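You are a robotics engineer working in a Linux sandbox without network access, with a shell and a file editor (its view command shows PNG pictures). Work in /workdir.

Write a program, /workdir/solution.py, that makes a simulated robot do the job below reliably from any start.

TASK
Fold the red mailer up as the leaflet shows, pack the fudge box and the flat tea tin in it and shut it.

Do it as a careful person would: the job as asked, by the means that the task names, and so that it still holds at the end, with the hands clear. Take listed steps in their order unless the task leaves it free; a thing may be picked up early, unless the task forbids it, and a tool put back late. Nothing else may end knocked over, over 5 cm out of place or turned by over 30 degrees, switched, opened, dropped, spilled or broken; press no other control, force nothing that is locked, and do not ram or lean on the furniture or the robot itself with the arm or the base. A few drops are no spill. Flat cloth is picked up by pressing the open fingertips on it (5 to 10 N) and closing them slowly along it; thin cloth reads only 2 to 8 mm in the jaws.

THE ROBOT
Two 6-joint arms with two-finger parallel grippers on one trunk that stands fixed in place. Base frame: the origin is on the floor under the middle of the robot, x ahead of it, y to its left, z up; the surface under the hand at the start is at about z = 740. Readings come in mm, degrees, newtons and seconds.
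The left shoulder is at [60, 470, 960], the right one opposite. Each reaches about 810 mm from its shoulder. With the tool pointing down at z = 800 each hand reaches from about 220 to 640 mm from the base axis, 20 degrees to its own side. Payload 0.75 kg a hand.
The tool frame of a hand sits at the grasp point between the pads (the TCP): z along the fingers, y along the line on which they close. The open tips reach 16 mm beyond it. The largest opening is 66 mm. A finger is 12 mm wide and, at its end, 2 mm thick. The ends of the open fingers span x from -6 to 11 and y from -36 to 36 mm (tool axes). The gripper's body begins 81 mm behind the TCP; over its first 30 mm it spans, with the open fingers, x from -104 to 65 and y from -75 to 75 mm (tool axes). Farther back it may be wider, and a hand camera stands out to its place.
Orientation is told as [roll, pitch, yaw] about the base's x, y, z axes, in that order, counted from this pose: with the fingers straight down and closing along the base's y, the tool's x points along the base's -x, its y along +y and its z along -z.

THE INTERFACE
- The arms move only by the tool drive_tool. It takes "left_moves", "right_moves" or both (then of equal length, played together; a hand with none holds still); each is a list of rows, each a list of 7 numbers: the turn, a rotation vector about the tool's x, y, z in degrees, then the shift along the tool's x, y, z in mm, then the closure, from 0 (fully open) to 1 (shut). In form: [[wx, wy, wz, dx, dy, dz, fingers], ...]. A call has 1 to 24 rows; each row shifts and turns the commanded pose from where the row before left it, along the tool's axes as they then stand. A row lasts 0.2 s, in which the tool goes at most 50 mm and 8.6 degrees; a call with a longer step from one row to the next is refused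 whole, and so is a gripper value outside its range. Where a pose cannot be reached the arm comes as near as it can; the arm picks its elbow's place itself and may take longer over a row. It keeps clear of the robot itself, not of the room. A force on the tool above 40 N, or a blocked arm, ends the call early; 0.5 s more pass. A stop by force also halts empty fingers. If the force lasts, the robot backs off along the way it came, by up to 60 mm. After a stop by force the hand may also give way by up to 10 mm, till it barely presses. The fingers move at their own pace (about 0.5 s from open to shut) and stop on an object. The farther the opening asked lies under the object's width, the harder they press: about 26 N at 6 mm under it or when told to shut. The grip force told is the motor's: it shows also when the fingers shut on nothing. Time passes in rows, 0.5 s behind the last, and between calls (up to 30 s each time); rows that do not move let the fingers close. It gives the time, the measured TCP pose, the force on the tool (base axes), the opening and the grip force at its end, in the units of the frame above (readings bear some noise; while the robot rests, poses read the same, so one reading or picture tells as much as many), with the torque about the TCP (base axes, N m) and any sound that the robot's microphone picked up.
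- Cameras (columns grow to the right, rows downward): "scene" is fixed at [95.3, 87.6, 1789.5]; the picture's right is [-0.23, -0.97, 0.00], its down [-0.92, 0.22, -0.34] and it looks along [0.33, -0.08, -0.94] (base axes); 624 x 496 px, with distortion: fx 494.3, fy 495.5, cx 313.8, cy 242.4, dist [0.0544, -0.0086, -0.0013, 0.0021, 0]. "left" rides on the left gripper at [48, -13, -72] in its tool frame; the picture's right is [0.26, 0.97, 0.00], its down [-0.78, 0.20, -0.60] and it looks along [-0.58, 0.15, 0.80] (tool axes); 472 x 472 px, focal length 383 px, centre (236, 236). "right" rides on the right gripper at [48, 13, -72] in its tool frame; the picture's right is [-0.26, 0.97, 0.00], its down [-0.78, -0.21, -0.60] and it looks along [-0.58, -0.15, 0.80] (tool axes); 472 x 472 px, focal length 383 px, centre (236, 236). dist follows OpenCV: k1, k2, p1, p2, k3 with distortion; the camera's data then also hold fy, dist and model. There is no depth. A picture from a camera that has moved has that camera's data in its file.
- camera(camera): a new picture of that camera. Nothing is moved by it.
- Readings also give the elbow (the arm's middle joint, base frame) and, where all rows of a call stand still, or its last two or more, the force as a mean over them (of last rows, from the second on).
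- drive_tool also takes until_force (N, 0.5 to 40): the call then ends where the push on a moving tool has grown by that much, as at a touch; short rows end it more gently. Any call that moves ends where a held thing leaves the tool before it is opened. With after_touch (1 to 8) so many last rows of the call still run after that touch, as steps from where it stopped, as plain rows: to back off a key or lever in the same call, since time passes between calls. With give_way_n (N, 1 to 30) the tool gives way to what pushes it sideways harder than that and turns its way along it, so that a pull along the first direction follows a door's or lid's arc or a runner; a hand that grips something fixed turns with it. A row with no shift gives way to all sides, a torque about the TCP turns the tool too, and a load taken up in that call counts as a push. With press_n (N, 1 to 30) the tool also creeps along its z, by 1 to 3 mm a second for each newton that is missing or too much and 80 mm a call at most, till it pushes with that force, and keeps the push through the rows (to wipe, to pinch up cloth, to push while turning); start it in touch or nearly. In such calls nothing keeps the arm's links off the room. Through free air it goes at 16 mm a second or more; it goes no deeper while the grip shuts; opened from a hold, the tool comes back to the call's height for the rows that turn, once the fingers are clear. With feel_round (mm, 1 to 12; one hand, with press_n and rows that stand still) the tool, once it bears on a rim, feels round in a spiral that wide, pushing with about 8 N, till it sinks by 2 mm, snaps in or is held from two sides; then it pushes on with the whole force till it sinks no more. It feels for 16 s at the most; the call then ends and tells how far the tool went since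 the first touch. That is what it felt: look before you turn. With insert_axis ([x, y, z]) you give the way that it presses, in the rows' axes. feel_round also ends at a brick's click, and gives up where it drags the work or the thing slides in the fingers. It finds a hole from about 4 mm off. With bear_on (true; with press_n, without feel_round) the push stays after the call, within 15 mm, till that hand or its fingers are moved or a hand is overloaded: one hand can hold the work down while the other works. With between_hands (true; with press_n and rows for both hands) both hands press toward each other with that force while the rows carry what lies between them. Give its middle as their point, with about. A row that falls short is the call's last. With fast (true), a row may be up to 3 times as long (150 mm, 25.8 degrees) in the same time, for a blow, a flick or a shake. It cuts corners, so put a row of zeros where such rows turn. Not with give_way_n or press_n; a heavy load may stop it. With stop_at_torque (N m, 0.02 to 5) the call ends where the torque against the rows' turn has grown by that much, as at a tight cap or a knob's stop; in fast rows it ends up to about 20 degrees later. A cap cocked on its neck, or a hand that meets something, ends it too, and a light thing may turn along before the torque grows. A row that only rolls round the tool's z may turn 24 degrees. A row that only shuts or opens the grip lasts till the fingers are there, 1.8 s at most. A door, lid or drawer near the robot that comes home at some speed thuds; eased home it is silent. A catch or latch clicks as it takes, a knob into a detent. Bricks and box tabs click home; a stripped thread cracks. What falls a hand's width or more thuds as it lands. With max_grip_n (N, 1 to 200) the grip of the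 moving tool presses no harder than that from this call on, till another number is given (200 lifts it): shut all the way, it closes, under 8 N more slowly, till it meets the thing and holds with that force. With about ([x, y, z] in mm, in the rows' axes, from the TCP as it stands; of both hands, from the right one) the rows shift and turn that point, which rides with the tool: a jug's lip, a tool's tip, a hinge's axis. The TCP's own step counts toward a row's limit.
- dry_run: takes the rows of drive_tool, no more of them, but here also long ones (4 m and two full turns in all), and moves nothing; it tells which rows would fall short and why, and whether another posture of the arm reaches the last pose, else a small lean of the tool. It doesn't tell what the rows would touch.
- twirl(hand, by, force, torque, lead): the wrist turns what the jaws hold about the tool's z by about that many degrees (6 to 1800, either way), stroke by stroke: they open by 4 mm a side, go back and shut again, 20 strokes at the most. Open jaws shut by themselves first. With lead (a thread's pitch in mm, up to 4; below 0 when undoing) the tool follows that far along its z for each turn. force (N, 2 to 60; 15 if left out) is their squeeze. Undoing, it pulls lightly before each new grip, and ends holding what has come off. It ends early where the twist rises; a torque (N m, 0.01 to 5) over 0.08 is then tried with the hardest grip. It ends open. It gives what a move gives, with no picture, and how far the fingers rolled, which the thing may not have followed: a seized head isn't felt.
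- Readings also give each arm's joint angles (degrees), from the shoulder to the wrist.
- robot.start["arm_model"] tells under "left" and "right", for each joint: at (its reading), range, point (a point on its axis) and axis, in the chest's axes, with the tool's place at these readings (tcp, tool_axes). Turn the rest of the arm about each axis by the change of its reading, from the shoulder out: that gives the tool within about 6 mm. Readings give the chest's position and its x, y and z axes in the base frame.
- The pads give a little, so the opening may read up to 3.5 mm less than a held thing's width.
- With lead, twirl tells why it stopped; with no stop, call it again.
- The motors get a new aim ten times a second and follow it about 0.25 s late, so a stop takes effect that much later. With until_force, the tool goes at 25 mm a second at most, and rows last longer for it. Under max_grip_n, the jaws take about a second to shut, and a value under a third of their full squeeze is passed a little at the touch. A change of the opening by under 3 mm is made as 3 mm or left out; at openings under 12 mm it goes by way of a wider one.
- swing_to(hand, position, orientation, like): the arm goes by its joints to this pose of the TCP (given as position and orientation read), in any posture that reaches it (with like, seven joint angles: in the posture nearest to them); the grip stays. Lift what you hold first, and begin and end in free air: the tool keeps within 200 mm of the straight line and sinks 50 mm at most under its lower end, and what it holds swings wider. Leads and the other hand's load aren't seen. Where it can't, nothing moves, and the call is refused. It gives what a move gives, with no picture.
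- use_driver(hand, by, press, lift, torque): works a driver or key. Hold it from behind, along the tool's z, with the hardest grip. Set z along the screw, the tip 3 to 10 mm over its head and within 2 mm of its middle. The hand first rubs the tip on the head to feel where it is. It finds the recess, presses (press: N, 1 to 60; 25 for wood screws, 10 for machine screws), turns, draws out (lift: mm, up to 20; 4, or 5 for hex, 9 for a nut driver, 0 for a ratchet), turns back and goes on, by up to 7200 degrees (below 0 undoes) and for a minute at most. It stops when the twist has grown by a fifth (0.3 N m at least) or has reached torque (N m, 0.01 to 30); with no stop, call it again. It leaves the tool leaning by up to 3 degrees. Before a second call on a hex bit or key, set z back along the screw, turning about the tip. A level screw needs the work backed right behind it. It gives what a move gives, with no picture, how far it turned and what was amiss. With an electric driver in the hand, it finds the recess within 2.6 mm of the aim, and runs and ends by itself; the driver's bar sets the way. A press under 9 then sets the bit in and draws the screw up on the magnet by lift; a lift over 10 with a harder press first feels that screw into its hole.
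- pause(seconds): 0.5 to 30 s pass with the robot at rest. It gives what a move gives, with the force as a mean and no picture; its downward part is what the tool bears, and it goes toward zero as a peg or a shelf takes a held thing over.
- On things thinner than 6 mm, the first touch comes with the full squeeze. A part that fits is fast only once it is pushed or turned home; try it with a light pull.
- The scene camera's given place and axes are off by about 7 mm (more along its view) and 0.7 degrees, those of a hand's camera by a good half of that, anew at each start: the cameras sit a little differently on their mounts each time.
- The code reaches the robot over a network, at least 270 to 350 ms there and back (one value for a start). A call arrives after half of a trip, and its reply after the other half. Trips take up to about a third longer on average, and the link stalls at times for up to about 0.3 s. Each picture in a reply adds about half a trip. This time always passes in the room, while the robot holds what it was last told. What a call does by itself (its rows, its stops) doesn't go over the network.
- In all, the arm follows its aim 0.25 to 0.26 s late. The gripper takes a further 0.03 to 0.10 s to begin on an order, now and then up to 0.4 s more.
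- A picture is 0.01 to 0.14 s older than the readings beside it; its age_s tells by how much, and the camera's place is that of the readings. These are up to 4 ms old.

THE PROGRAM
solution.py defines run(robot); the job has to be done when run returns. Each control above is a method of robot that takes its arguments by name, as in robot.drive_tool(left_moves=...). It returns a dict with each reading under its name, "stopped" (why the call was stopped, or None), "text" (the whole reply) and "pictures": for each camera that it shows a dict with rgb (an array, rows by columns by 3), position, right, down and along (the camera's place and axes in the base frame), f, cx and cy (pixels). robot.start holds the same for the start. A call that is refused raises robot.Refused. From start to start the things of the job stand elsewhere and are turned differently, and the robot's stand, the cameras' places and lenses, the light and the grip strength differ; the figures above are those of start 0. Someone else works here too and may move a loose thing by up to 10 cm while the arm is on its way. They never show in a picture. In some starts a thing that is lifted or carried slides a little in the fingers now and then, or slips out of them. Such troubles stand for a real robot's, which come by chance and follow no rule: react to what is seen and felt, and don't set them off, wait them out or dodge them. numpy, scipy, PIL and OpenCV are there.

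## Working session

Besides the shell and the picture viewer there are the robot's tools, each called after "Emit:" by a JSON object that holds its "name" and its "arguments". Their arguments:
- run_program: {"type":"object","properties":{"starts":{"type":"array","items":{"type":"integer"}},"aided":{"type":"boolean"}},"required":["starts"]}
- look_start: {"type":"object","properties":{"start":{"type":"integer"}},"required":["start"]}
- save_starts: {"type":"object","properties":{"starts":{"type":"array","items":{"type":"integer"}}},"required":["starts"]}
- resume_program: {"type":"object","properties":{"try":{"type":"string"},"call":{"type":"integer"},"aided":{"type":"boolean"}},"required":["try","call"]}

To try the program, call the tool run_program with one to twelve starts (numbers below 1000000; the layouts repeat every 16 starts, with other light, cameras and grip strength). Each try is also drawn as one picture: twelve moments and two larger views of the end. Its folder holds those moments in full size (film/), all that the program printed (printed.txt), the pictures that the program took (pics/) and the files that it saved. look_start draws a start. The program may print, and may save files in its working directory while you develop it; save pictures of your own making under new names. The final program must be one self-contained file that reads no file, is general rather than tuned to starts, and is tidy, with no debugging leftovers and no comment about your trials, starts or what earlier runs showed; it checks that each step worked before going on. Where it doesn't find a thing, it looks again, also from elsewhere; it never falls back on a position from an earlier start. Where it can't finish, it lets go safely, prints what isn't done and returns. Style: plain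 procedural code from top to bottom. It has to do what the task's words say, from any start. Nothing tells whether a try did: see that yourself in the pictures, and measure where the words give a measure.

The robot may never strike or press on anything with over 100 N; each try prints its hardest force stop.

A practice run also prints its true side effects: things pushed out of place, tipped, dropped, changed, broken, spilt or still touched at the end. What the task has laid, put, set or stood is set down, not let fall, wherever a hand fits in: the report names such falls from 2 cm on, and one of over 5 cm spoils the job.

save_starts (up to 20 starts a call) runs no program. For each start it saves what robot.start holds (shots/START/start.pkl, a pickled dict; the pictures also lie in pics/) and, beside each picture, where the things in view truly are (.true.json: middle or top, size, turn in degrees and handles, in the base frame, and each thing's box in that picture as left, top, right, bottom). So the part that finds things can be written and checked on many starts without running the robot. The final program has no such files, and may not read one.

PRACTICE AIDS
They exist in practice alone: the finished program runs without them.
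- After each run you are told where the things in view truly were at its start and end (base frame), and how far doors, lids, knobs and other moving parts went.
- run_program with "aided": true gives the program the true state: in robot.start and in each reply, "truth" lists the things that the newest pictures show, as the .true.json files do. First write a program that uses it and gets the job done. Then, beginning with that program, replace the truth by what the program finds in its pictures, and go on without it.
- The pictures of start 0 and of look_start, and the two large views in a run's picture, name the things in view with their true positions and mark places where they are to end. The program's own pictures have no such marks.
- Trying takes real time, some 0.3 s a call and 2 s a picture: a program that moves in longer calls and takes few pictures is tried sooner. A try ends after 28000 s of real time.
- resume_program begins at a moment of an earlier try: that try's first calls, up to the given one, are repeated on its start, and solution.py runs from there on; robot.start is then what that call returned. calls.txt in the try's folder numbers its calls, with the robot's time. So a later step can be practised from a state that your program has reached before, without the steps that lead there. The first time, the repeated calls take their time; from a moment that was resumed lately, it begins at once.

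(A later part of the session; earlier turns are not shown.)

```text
truly, at the start (base frame, mm): red mailer middle [405.0, -6.0, 741.0], turned 131.0 degrees; fudge box middle [398.0, 407.0, 748.0], turned -116.0 degrees; red mailer inside top [402.0, -9.0, 743.0], turned 131.0 degrees; flat tea tin middle [391.0, -290.0, 748.0], turned 57.0 degrees; red mailer left lid wing middle [348.0, -185.0, 741.0], turned to 0.0 degrees (shut 90.0, open 0.0); red mailer left back ear middle [416.0, -139.0, 741.0], turned to 0.0 degrees (shut 90.0, open 0.0); red mailer lid middle [285.0, -110.0, 741.0], turned to -0.0 degrees (shut 90.0, open 0.0); red mailer back wall middle [344.0, -59.0, 741.0], turned to -0.0 degrees (shut 90.0, open 0.0); red mailer left outer wall middle [482.0, -95.0, 741.0], turned to -0.0 degrees (shut 90.0, open 0.0); red mailer left wall top middle [503.0, -120.0, 741.0], turned to -0.0 degrees (shut 90.0, open 0.0); red mailer tuck flap middle [228.0, -159.0, 741.0], turned to -0.0 degrees (shut 90.0, open 0.0); red mailer left inner wall middle [524.0, -143.0, 741.0], turned to -0.0 degrees (shut 90.0, open 0.0); red mailer right lid wing middle [220.0, -36.0, 741.0], turned to 0.0 degrees (shut 90.0, open 0.0); red mailer left front ear middle [535.0, -36.0, 741.0], turned to -0.0 degrees (shut 90.0, open 0.0); red mailer right inner wall middle [287.0, 131.0, 741.0], turned to -0.0 degrees (shut 90.0, open 0.0); red mailer right wall top middle [307.0, 107.0, 741.0], turned to -0.0 degrees (shut 90.0, open 0.0)
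truly, at the end (base frame, mm): red mailer right wall top middle [378.0, -96.0, 799.0], turned to 92.9 degrees (shut 90.0, open 0.0); red mailer left wall top middle [385.0, 74.0, 799.0], turned to 92.5 degrees (shut 90.0, open 0.0); red mailer right outer wall middle [378.0, -99.0, 771.0], turned to 89.5 degrees (shut 90.0, open 0.0); red mailer left outer wall middle [385.0, 78.0, 771.0], turned to 89.5 degrees (shut 90.0, open 0.0); red mailer right lid wing middle [380.0, -88.0, 776.0], turned to 89.4 degrees (shut 90.0, open 0.0); red mailer right inner wall middle [378.0, -92.0, 771.0], turned to 86.4 degrees (shut 90.0, open 0.0); red mailer left lid wing middle [386.0, 67.0, 776.0], turned to 88.9 degrees (shut 90.0, open 0.0); red mailer left inner wall middle [385.0, 71.0, 771.0], turned to 86.8 degrees (shut 90.0, open 0.0); red mailer lid middle [382.0, -11.0, 797.0], turned to 91.4 degrees (shut 90.0, open 0.0); red mailer front wall middle [330.0, -9.0, 770.0], turned to 89.2 degrees (shut 90.0, open 0.0); red mailer tuck flap middle [333.0, -9.0, 769.0], turned to 88.2 degrees (shut 90.0, open 0.0); red mailer back wall middle [432.0, -13.0, 771.0], turned to 91.2 degrees (shut 90.0, open 0.0)
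truly, parts that move: red mailer left lid wing turns from 90 (shut) to 0 (open) degrees: 0 at the start, 0 to 162.4 on the way, 88.9 at the end; red mailer left back ear turns from 90 (shut) to 0 (open) degrees: 0 at the start, -23.9 to 163.8 on the way, 89.4 at the end; red mailer lid turns from 90 (shut) to 0 (open) degrees: -0 at the start, -24.7 to 91.4 on the way, 91.4 at the end; red mailer back wall turns from 90 (shut) to 0 (open) degrees: -0 at the start, -0.1 to 145.2 on the way, 91.2 at the end; red mailer left outer wall turns from 90 (shut) to 0 (open) degrees: -0 at the start, -3.7 to 90.6 on the way, 89.5 at the end; red mailer left wall top turns from 90 (shut) to 0 (open) degrees: -0 at the start, -0.8 to 98.4 on the way, 92.5 at the end; red mailer tuck flap turns from 90 (shut) to 0 (open) degrees: -0 at the start, -0 to 126.6 on the way, 88.2 at the end; red mailer left inner wall turns from 90 (shut) to 0 (open) degrees: -0 at the start, -0.1 to 109.5 on the way, 86.8 at the end
The flat mailer has stuck on its way.
The mailer is folded, packed and shut.

start 1009: the program ran to its end; ended at 1580 s after 564 calls; force stops 0; side effects: none; picture: runs/082_start1009/film.png
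truly, at the start (base frame, mm): red mailer middle [337.0, 51.0, 741.0], turned -102.0 degrees; fudge box middle [276.0, 298.0, 748.0], turned -10.0 degrees; red mailer inside top [341.0, 50.0, 743.0], turned -102.0 degrees; flat tea tin middle [333.0, -232.0, 748.0], turned 34.0 degrees; red mailer right back ear middle [391.0, -70.0, 741.0], turned to 0.0 degrees (shut 90.0, open 0.0); red mailer right inner wall middle [299.0, -126.0, 741.0], turned to -0.0 degrees (shut 90.0, open 0.0); red mailer right wall top middle [305.0, -95.0, 741.0], turned to -0.0 degrees (shut 90.0, open 0.0); red mailer right lid wing middle [472.0, -78.0, 741.0], turned to 0.0 degrees (shut 90.0, open 0.0); red mailer right outer wall middle [312.0, -64.0, 741.0], turned to -0.0 degrees (shut 90.0, open 0.0); red mailer back wall middle [416.0, 34.0, 741.0], turned to -0.0 degrees (shut 90.0, open 0.0); red mailer right front ear middle [237.0, -37.0, 741.0], turned to -0.0 degrees (shut 90.0, open 0.0); red mailer lid middle [493.0, 18.0, 741.0], turned to -0.0 degrees (shut 90.0, open 0.0); red mailer tuck flap middle [566.0, 2.0, 741.0], turned to -0.0 degrees (shut 90.0, open 0.0); red mailer left front ear middle [282.0, 173.0, 741.0], turned to -0.0 degrees (shut 90.0, open 0.0); red mailer left outer wall middle [361.0, 166.0, 741.0], turned to -0.0 degrees (shut 90.0, open 0.0); red mailer left wall top middle [368.0, 198.0, 741.0], turned to -0.0 degrees (shut 90.0, open 0.0)
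truly, at the end (base frame, mm): red mailer right wall top middle [380.0, -90.0, 799.0], turned to 93.1 degrees (shut 90.0, open 0.0); red mailer left wall top middle [379.0, 81.0, 799.0], turned to 93.3 degrees (shut 90.0, open 0.0); red mailer right outer wall middle [380.0, -93.0, 771.0], turned to 89.5 degrees (shut 90.0, open 0.0); red mailer right lid wing middle [381.0, -82.0, 776.0], turned to 89.1 degrees (shut 90.0, open 0.0); red mailer left outer wall middle [379.0, 84.0, 771.0], turned to 89.5 degrees (shut 90.0, open 0.0); red mailer right inner wall middle [380.0, -86.0, 771.0], turned to 86.2 degrees (shut 90.0, open 0.0); red mailer left lid wing middle [381.0, 73.0, 776.0], turned to 88.9 degrees (shut 90.0, open 0.0); red mailer left inner wall middle [380.0, 77.0, 771.0], turned to 86.0 degrees (shut 90.0, open 0.0); red mailer lid middle [380.0, -4.0, 797.0], turned to 91.3 degrees (shut 90.0, open 0.0); red mailer front wall middle [328.0, -4.0, 770.0], turned to 89.2 degrees (shut 90.0, open 0.0); red mailer tuck flap middle [331.0, -4.0, 770.0], turned to 88.2 degrees (shut 90.0, open 0.0); red mailer back wall middle [430.0, -4.0, 771.0], turned to 91.2 degrees (shut 90.0, open 0.0)
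truly, parts that move: red mailer right back ear turns from 90 (shut) to 0 (open) degrees: 0 at the start, -31.3 to 163.3 on the way, 89.4 at the end; red mailer right inner wall turns from 90 (shut) to 0 (open) degrees: -0 at the start, -0 to 109.4 on the way, 86.2 at the end; red mailer right wall top turns from 90 (shut) to 0 (open) degrees: -0 at the start, -0 to 95.2 on the way, 93.1 at the end; red mailer right lid wing turns from 90 (shut) to 0 (open) degrees: 0 at the start, 0 to 167.2 on the way, 89.1 at the end; red mailer right outer wall turns from 90 (shut) to 0 (open) degrees: -0 at the start, -0.1 to 90.8 on the way, 89.5 at the end; red mailer back wall turns from 90 (shut) to 0 (open) degrees: -0 at the start, -0.1 to 145 on the way, 91.2 at the end; red mailer right front ear turns from 90 (shut) to 0 (open) degrees: -0 at the start, -26.3 to 165.7 on the way, 89.4 at the end; red mailer lid turns from 90 (shut) to 0 (open) degrees: -0 at the start, -25.4 to 91.4 on the way, 91.3 at the end
The mailer is folded, packed and shut.

start 1010: the program ran to its end; ended at 1634 s after 572 calls; force stops 0; side effects: none; picture: runs/082_start1010/film.png
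truly, at the start (base frame, mm): red mailer middle [398.0, -40.0, 741.0], turned -17.0 degrees; fudge box middle [325.0, 394.0, 748.0], turned 12.0 degrees; red mailer inside top [399.0, -36.0, 743.0], turned -17.0 degrees; flat tea tin middle [418.0, -250.0, 748.0], turned 36.0 degrees; red mailer left lid wing middle [350.0, 141.0, 741.0], turned to 0.0 degrees (shut 90.0, open 0.0); red mailer left back ear middle [318.0, 66.0, 741.0], turned to 0.0 degrees (shut 90.0, open 0.0); red mailer lid middle [444.0, 112.0, 741.0], turned to -0.0 degrees (shut 90.0, open 0.0); red mailer back wall middle [421.0, 37.0, 741.0], turned to -0.0 degrees (shut 90.0, open 0.0); red mailer left outer wall middle [285.0, -6.0, 741.0], turned to -0.0 degrees (shut 90.0, open 0.0); red mailer left wall top middle [254.0, 3.0, 741.0], turned to -0.0 degrees (shut 90.0, open 0.0); red mailer tuck flap middle [466.0, 184.0, 741.0], turned to -0.0 degrees (shut 90.0, open 0.0); red mailer left inner wall middle [224.0, 12.0, 741.0], turned to -0.0 degrees (shut 90.0, open 0.0); red mailer front wall middle [375.0, -117.0, 741.0], turned to 0.0 degrees (shut 90.0, open 0.0); red mailer left front ear middle [272.0, -85.0, 741.0], turned to -0.0 degrees (shut 90.0, open 0.0); red mailer right lid wing middle [538.0, 84.0, 741.0], turned to 0.0 degrees (shut 90.0, open 0.0); red mailer right back ear middle [524.0, 4.0, 741.0], turned to 0.0 degrees (shut 90.0, open 0.0)
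truly, at the end (base frame, mm): red mailer left wall top middle [381.0, 84.0, 799.0], turned to 92.6 degrees (shut 90.0, open 0.0); red mailer right wall top middle [387.0, -86.0, 799.0], turned to 92.4 degrees (shut 90.0, open 0.0); red mailer left outer wall middle [381.0, 88.0, 771.0], turned to 89.5 degrees (shut 90.0, open 0.0); red mailer right outer wall middle [387.0, -89.0, 771.0], turned to 89.5 degrees (shut 90.0, open 0.0); red mailer left lid wing middle [383.0, 76.0, 776.0], turned to 88.9 degrees (shut 90.0, open 0.0); red mailer left inner wall middle [382.0, 80.0, 771.0], turned to 86.7 degrees (shut 90.0, open 0.0); red mailer right lid wing middle [388.0, -78.0, 776.0], turned to 88.9 degrees (shut 90.0, open 0.0); red mailer right inner wall middle [387.0, -82.0, 771.0], turned to 86.9 degrees (shut 90.0, open 0.0); red mailer lid middle [384.0, -1.0, 797.0], turned to 91.3 degrees (shut 90.0, open 0.0); red mailer front wall middle [332.0, -3.0, 770.0], turned to 89.2 degrees (shut 90.0, open 0.0); red mailer tuck flap middle [335.0, -3.0, 770.0], turned to 88.2 degrees (shut 90.0, open 0.0); red mailer back wall middle [435.0, 1.0, 771.0], turned to 91.2 degrees (shut 90.0, open 0.0)
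truly, parts that move: red mailer left lid wing turns from 90 (shut) to 0 (open) degrees: 0 at the start, -0.8 to 167.3 on the way, 88.9 at the end; red mailer left back ear turns from 90 (shut) to 0 (open) degrees: 0 at the start, -23 to 160.2 on the way, 89.4 at the end; red mailer lid turns from 90 (shut) to 0 (open) degrees: -0 at the start, -28.5 to 91.4 on the way, 91.3 at the end; red mailer back wall turns from 90 (shut) to 0 (open) degrees: -0 at the start, -0 to 144.9 on the way, 91.2 at the end; red mailer left outer wall turns from 90 (shut) to 0 (open) degrees: -0 at the start, -3 to 90.6 on the way, 89.5 at the end; red mailer left wall top turns from 90 (shut) to 0 (open) degrees: -0 at the start, -3.6 to 98.2 on the way, 92.6 at the end; red mailer tuck flap turns from 90 (shut) to 0 (open) degrees: -0 at the start, -0 to 130.3 on the way, 88.2 at the end; red mailer left inner wall turns from 90 (shut) to 0 (open) degrees: -0 at the start, -0 to 110.4 on the way, 86.7 at the end
The mailer is folded, packed and shut.

start 1011: the program ran to its end; ended at 1749 s after 630 calls; force stops 0; side effects: none; picture: runs/082_start1011/film.png
truly, at the start (base frame, mm): red mailer middle [381.0, 89.0, 741.0], turned -154.0 degrees; fudge box middle [421.0, 300.0, 748.0], turned -4.0 degrees; red mailer inside top [383.0, 85.0, 743.0], turned -154.0 degrees; flat tea tin middle [393.0, -224.0, 748.0], turned 11.0 degrees; red mailer left front ear middle [442.0, 207.0, 741.0], turned to -0.0 degrees (shut 90.0, open 0.0); red mailer front wall middle [346.0, 161.0, 741.0], turned to 0.0 degrees (shut 90.0, open 0.0); red mailer right back ear middle [320.0, -30.0, 741.0], turned to 0.0 degrees (shut 90.0, open 0.0); red mailer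 right outer wall middle [276.0, 37.0, 741.0], turned to -0.0 degrees (shut 90.0, open 0.0); red mailer right inner wall middle [218.0, 8.0, 741.0], turned to -0.0 degrees (shut 90.0, open 0.0); red mailer right lid wing middle [364.0, -98.0, 741.0], turned to 0.0 degrees (shut 90.0, open 0.0); red mailer left outer wall middle [486.0, 141.0, 741.0], turned to -0.0 degrees (shut 90.0, open 0.0); red mailer left wall top middle [515.0, 155.0, 741.0], turned to -0.0 degrees (shut 90.0, open 0.0); red mailer right front ear middle [250.0, 112.0, 741.0], turned to -0.0 degrees (shut 90.0, open 0.0); red mailer back wall middle [417.0, 16.0, 741.0], turned to -0.0 degrees (shut 90.0, open 0.0); red mailer left inner wall middle [544.0, 169.0, 741.0], turned to -0.0 degrees (shut 90.0, open 0.0); red mailer lid middle [452.0, -54.0, 741.0], turned to -0.0 degrees (shut 90.0, open 0.0)
truly, at the end (base frame, mm): red mailer left wall top middle [372.0, 89.0, 799.0], turned to 93.3 degrees (shut 90.0, open 0.0); red mailer right wall top middle [379.0, -81.0, 799.0], turned to 92.8 degrees (shut 90.0, open 0.0); red mailer left outer wall middle [372.0, 92.0, 771.0], turned to 89.5 degrees (shut 90.0, open 0.0); red mailer left lid wing middle [373.0, 81.0, 776.0], turned to 88.9 degrees (shut 90.0, open 0.0); red mailer left inner wall middle [372.0, 85.0, 771.0], turned to 86.0 degrees (shut 90.0, open 0.0); red mailer right outer wall middle [379.0, -85.0, 771.0], turned to 89.5 degrees (shut 90.0, open 0.0); red mailer right lid wing middle [379.0, -73.0, 776.0], turned to 88.9 degrees (shut 90.0, open 0.0); red mailer right inner wall middle [379.0, -77.0, 771.0], turned to 86.5 degrees (shut 90.0, open 0.0); red mailer lid middle [376.0, 4.0, 797.0], turned to 91.3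 degrees (shut 90.0, open 0.0); red mailer back wall middle [426.0, 6.0, 771.0], turned to 91.3 degrees (shut 90.0, open 0.0); red mailer front wall middle [324.0, 2.0, 770.0], turned to 89.2 degrees (shut 90.0, open 0.0); red mailer tuck flap middle [327.0, 2.0, 770.0], turned to 88.3 degrees (shut 90.0, open 0.0)
truly, parts that move: red mailer left front ear turns from 90 (shut) to 0 (open) degrees: -0 at the start, -26.8 to 166.3 on the way, 89.4 at the end; red mailer front wall turns from 90 (shut) to 0 (open) degrees: 0 at the start, 0 to 146.1 on the way, 89.2 at the end; red mailer right back ear turns from 90 (shut) to 0 (open) degrees: 0 at the start, -31.8 to 161.7 on the way, 89.4 at the end; red mailer right outer wall turns from 90 (shut) to 0 (open) degrees: -0 at the start, -0.1 to 91 on the way, 89.5 at the end; red mailer right inner wall turns from 90 (shut) to 0 (open) degrees: -0 at the start, -0 to 109.8 on the way, 86.5 at the end; red mailer right lid wing turns from 90 (shut) to 0 (open) degrees: 0 at the start, -0.4 to 161.7 on the way, 88.9 at the end; red mailer left outer wall turns from 90 (shut) to 0 (open) degrees: -0 at the start, -4.1 to 90.5 on the way, 89.5 at the end; red mailer left wall top turns from 90 (shut) to 0 (open) degrees: -0 at the start, -0.7 to 98.5 on the way, 93.3 at the end
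Not yet done: packing the fudge box, since a move was stopped (stopped in row 9 (left hand): the held thing left the tool; the commanded pose is now the measured one).
The mailer is folded, packed and shut.
```

View /workdir/runs/082_start1004/film.png

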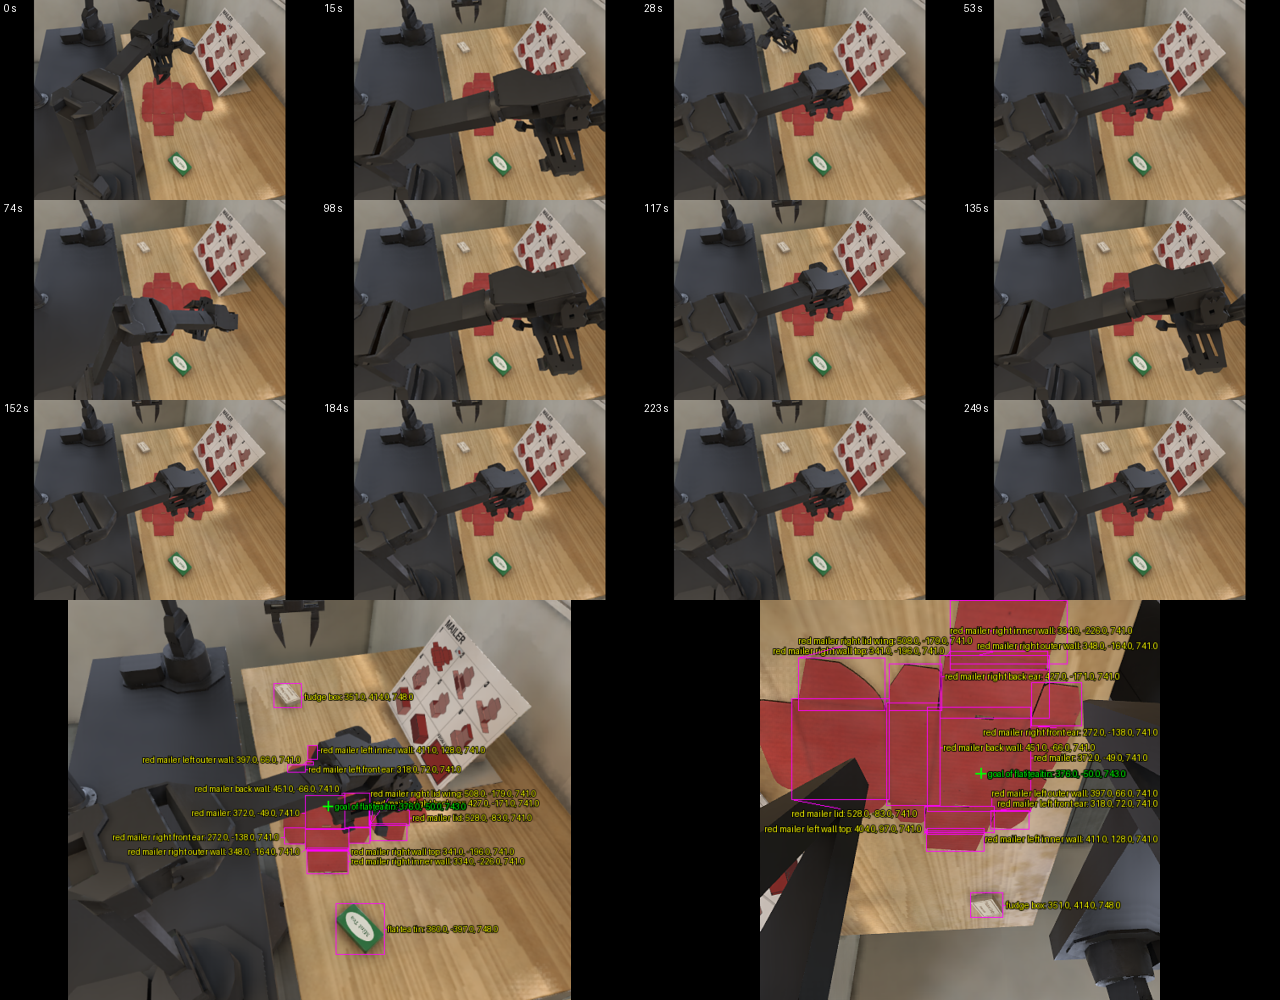

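```bash
cd /workdir && cat src/35_survey.py && cat src/90_run.py
```

```text
def slab(name):
    """A panel as a solid: its bounding planes (normal and place), which of them are red, and points along its edges."""
    _, out, _, outline = PANELS[name]
    creases = [-out] + [way for parent, way, _, _ in PANELS.values() if parent == name]
    planes, red, edges = [[0, 0, 1, CARD], [0, 0, -1, 0]], [True, True], []
    for a, b in zip(outline, np.roll(outline, 1, 0)):
        normal = unit(np.cross(b - a, UP))
        normal *= np.sign(normal @ (a - outline.mean(0)))
        planes.append([*normal, normal @ a])
        red.append(any(normal @ way > 0.999 for way in creases))
        count = int(np.linalg.norm(b - a) / 7) + 1
        edges += [[a + k * (b - a) + face * CARD * UP, unit(b - a)]
                  for k in (np.arange(count) + 0.5) / count for face in (-0.5, 0.5)]
    return np.array(planes), np.array(red), np.array(edges)


SLABS = {name: slab(name) for name in PANELS}
FOLDS = list(PANELS)[1:]


def room_poses(box, folds):
    return {name: (rot_z(box[2]) @ axes, to_room(origin, box)) for name, (axes, origin) in panel_poses(folds).items()}


def trace(place, rays, poses, behind=None):
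    """For rays from a camera: how near the first panel is that they meet (0 for none), and whether it is red there."""
    near, red = (np.zeros(len(rays)), np.zeros(len(rays), bool)) if behind is None else map(np.copy, behind)
    for name, (axes, origin) in poses.items():
        planes, painted, _ = SLABS[name]
        normals = planes[:, :3] @ axes.T
        gaps = planes[:, 3] + normals @ (origin - place)
        nearness = (normals / gaps[:, None]).astype(np.float32) @ rays.T.astype(np.float32)
        entry = nearness[gaps < 0].min(0)
        hit = np.flatnonzero((entry > near) & (entry > nearness[gaps > 0].max(0)))
        near[hit], red[hit] = entry[hit], painted[gaps < 0][nearness[:, hit][gaps < 0].argmin(0)]
    return near, red


def rays_through(picture, pixels):
    return sight_lines(picture, pixels) @ picture["axes"].T


def weigh_colours(picture):
    """Adds to a picture its redness, where it is dark grey like the arms, and how much each pixel speaks for card."""
    rgb = gaussian_filter(picture["rgb"].astype(np.float32), (0.7, 0.7, 0))
    red, bright = redness(picture["rgb"])
    grey = rgb[..., 0] < 1.25 * rgb[..., 2] + 8
    arm = (bright < np.where(grey, 0.6, 0.3) * np.median(bright[~grey])) & (red < 0.2)
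    if picture["name"] in SIDE:
        arm |= STATE[picture["name"]]["fingers"]
    picture.update(red=red, arm=arm.astype(np.float32), card=np.clip((red - 0.2) / 0.06, -1, 1) * ~grey * ~arm)


def search_place(scene, box, folds, reach=160, turns=range(-40, 41, 4)):
    """The place and turn, near the given ones, where the mailer covers the most red and the least wood."""
    cells = np.stack(np.meshgrid(*[np.arange(-300 - reach, 301 + reach, 4.0)] * 2), -1)
    points = np.dstack([cells + box[:2], np.full(cells.shape[:2], TABLE + CARD)])
    view = sample(scene["card"], project(scene, points)).astype(np.float32)
    rays = points[reach // 4:-reach // 4, reach // 4:-reach // 4].reshape(-1, 3) - scene["place"]
    found = []
    for change in turns:
        shape = trace(scene["place"], rays, room_poses(box + change * UP, folds))[1].reshape(151, 151)
        _, score, _, corner = cv2.minMaxLoc(cv2.matchTemplate(view, shape.astype(np.float32), cv2.TM_CCORR))
        found.append((score, *(4 * np.array(corner) - reach), change))
    return box + max(found)[1:]


def hangs_on(name, others):
    return name is not None and (name in others or hangs_on(PANELS[name][0], others))


def search_fold(pictures, box, folds, name):
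    """The folds with one panel, or a whole side wall, at the angle that fits the pictures best."""
    options = [{name: a} for a in range(-30, {"lid": 91, "tuck": 121}.get(name, 151), 3)]
    if name.endswith("outer"):
        options = [{name: a, name.replace("outer", "top"): b, name.replace("outer", "inner"): b}
                   for a in range(0, 91, 10) for b in range(0, 91, 6)]
    moving = [other for other in FOLDS if hangs_on(other, [name])]
    poses = room_poses(box, folds)
    options = [{}] + options
    tried = [{other: pose for other, pose in room_poses(box, {**folds, **option}).items() if other in moving} for option in options]
    corners = np.array([np.vstack([PANELS[other][3] @ axes.T + origin for other, (axes, origin) in t.items()]) for t in tried])
    scores = np.where(corners[..., 2].min(1) < TABLE - 6, -np.inf, 0.0)
    for picture in pictures:
        step, seen = 1 if picture["name"] == "scene" else 2, project(picture, corners).reshape(-1, 2)
        low, high = np.clip([seen.min(0), seen.max(0)], 0, np.array(picture["card"].shape[::-1]) - 1).astype(int)
        pixels = np.mgrid[low[0]:high[0] + 1:step, low[1]:high[1] + 1:step].reshape(2, -1).T
        rays, card = rays_through(picture, pixels), picture["card"][pixels[:, 1], pixels[:, 0]]
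        rest = trace(picture["place"], rays, {other: pose for other, pose in poses.items() if other not in moving})
        for k in np.flatnonzero(np.isfinite(scores)):
            scores[k] += card[trace(picture["place"], rays, tried[k], rest)[1]].sum()
    scores += [25 * (not option) + 10 * (not any(option.values())) for option in options]
    return {**folds, **options[np.argmax(scores)]}


def edge_points(poses):
    return np.vstack([SLABS[name][2] @ axes.T + [origin, np.zeros(3)] for name, (axes, origin) in poses.items()])


def match_edges(picture, poses, reach):
    """Edge points of the model where red should end in a picture, their normals, and where it does end (or nan)."""
    points, ways = edge_points(poses).transpose(1, 0, 2)
    pixels = project(picture, points)
    along = project(picture, points + ways) - pixels
    normals = along[:, ::-1] * [1, -1] / np.linalg.norm(along, axis=1)[:, None]
    (near, red), (near_too, red_too) = [trace(picture["place"], rays_through(picture, pixels + side * 0.3 * normals), poses)
                                        for side in (-1, 1)]
    depth = (points - picture["place"]) @ picture["axes"][:, 2]
    framed = np.all((pixels > 3) & (pixels < np.array(picture["red"].shape[::-1]) - 4), axis=1)
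    chosen = np.flatnonzero((red != red_too) & (np.maximum(near, near_too) * (depth - 6) < 1) & framed
                            & (sample(picture["arm"], pixels) < 0.5))
    pixels, normals = pixels[chosen], normals[chosen] * np.where(red[chosen], 1, -1)[:, None]
    t = np.arange(-reach - 2, reach + 2.1, 0.5)
    lines = pixels[:, None] + t[:, None] * normals[:, None]
    red, arm = np.minimum(sample(picture["red"], lines), 0.36), sample(picture["arm"], lines)
    fall = (red[:, 1:-7] - red[:, 7:-1]) * (red[:, 1:-7] > 0.2) * (np.maximum(arm[:, 8:], arm[:, 4:-4]) < 0.5)
    best = np.argmax(fall * (1 - 0.5 * (t[4:-4] / reach) ** 2), axis=1)
    found = sharpen(picture["red"], lines[np.arange(len(best)), best + 4], normals)
    return chosen, normals, np.where(fall[np.arange(len(best)), best] > 0.06, (found * normals).sum(1), np.nan)


def fit_mailer(pictures, box, folds, rounds, leeway):
    """Brings the model's edges onto those in the pictures; a hand's camera may turn a little for it.

    Gives the pictures as turned, the mailer's place, its folds, and the share of the edges that agree."""
    start = np.r_[box, [folds.get(name, 0.0) for name in FOLDS], np.zeros(3 * len(pictures))]
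    lying = {name for name, (axes, origin) in panel_poses(folds).items() if (PANELS[name][3] @ axes[2] + origin[2]).max() < 8}
    spread = np.r_[10, 10, 5, [leeway / (8 if name in lying | STATE["locked"] else 1) for name in FOLDS],
                   np.repeat([0.01 if picture["name"] == "scene" else 0.3 for picture in pictures], 3)]

    def unpack(x):
        turns = x[3 + len(FOLDS):].reshape(-1, 3)
        return room_poses(x[:3], dict(zip(FOLDS, x[3:]))), [dict(p, axes=p["axes"] @ turn(v)) for p, v in zip(pictures, turns)]

    def misfit(x):
        poses, views = unpack(x)
        points = edge_points(poses)[:, 0]
        return np.concatenate([(project(view, points[chosen]) * normals).sum(1) - found
                               for view, (chosen, normals, found) in zip(views, matches)])

    x = start
    for reach in rounds:
        poses, views = unpack(x)
        matches = [match_edges(view, poses, max(2, reach / 2) if view["name"] == "scene" else reach) for view in views]
        x = fit(lambda x: np.nan_to_num(misfit(x)), start, spread, [reach / 5], 2, x)
    say_fit(views=unpack(x)[1], poses=unpack(x)[0], matches=matches, x=x)
    return unpack(x)[1], x[:3], dict(zip(FOLDS, x[3:])), np.mean(np.abs(misfit(x)) < 1.5)


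def measure(pictures, box, folds, names):
    """The mailer's place and folds, and how well they agree with the pictures; it looks farther while they agree ill."""
    for picture in pictures:
        weigh_colours(picture)
    best = box, folds, 0.0
    for moved, doubted in ((False, names), (True, names), (True, FOLDS), (True, FOLDS)):
        place, angles = best[:2] if doubted is FOLDS and best[2] > 0.45 else (box, folds)
        if moved:
            place = search_place(pictures[0], box, angles)
        views, place = fit_mailer(pictures, place, angles, [14, 9, 6], 0.1)[:2]
        views, place, angles, agreement = fit_mailer(views, place, angles, [9, 6, 4, 3], 4.0)
        for _ in range(2):
            before = angles
            for name in doubted:
                if name not in STATE["locked"] and not name.endswith(("top", "inner")):
                    angles = search_fold(views, place, angles, name)
            if angles == before:
                break
            views, place, angles, agreement = fit_mailer(views, place, angles, [9, 6, 4, 3], 4.0)
        best = max(best, (place, angles, agreement), key=lambda found: found[2])
        if best[2] > (0.62 if moved else 0.76):
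            break
    return best


def survey(robot, hands, names=()):
    """Measures the mailer in new pictures; the named folds may be far from what is expected."""
    pictures = [look(robot, name) for name in ("scene", *hands)]
    box, folds, agreement = measure(pictures, STATE["box"], STATE["folds"], names)
    if agreement < 0.6:
        raise Failed("the mailer does not look as it should")
    STATE["box"] = box
    STATE["folds"].update(folds)


# ---------------------------------------------------------------- the job

def withdraw(robot, hand):
    """Lets go of whatever a hand is at and takes it up and away; an item is set down at the side first."""
    limit_grip(robot, hand)
    if any(holds(hand, name) for name in SIZES):
        goal = item_grip(hand, np.array([380, SIDE[hand] * ASIDE, TRAY_PLACE[2]]))
        move(robot, {hand: [dict(here(hand), point=true_point(hand) * [1, 1, 0] + (TABLE + 95) * UP)]}, step=10, rest=0)
        move(robot, {hand: [shifted(goal, 90 * UP)]}, step=15, rest=0)
        set_down(robot, hand, goal)
    elif true_point(hand)[2] < TABLE + 230:
        gripping = 1.0 < opening(hand) < 60 and STATE[hand]["gap"] < opening(hand)
        goal = dict(here(hand), gap=min(opening(hand) + 12, 66) if gripping else None)
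        move(robot, {hand: [goal, shifted(goal, 30 * UP, 70)]}, step=8, rest=0)
    go_aloft(robot, hand)


def start_afresh(robot, step):
    """Draws both hands back and measures every fold.

    With its back wall half up the mailer topples onto the lid; then it can only be measured once it is held flat again."""
    for hand in SIDE:
        withdraw(robot, hand)
    try:
        watch(robot, SIDE, *FOLDS)
    except Failed:
        if step is not raise_wall:
            raise


def see_to(robot, what, step, *details):
    """Does a step, which tells whether it has worked; after trouble the hands draw back and all is looked at afresh."""
    trouble = None
    for _ in range(5):
        try:
            if trouble:
                start_afresh(robot, step)
            trouble = None
            if step(robot, *details):
                say("DONE " + what)
                return
        except Failed as failure:
            trouble = str(failure)
        print(f"Not yet done: {what}" + (f", since {trouble}." if trouble else "."))
        say(f"AGAIN {what} {trouble}")
    raise Failed(f"{what} has not worked")


def clear_way(robot):
    """Sees that no item lies where the hands will work, and measures the mailer anew."""
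    clear = all([move_aside(robot, name) for name in SIZES])
    watch(robot, SIDE)
    return clear


CLEARING = [("clearing room round the mailer", clear_way)]
STEPS = (CLEARING + [(f"standing the {wall} wall up", raise_wall, wall) for wall in ("front", "back")]
         + [(f"folding the {hand} ears in", fold_ears, hand) for hand in ("right", "left")]
         + CLEARING + [(f"rolling the {hand} side wall in", roll_side, hand) for hand in ("right", "left")]
         + [(f"packing the {name}", pack, name) for name in SIZES]
         + [(f"folding the lid's {hand} flaps", fold_flaps, hand) for hand in ("right", "left")]
         + [("shutting the lid", shut_lid, "left")])


def run(robot):
    to_do = list(STEPS)
    try:
        take_arms(robot)
        calibrate(robot)
        while to_do:
            see_to(robot, *to_do[0])
            to_do.pop(0)
        print("The mailer is folded, packed and shut.")
    except (Failed, robot.Refused) as failure:
        print(f"Giving up: {failure}. Not done: " + "; ".join(step[0] for step in to_do) + ".")
        for hand in SIDE:
            try:
                if "aim" in STATE[hand]:
                    withdraw(robot, hand)
            except (Failed, robot.Refused) as failure:
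                print(f"The {hand} hand could not draw back: {failure}.")
```

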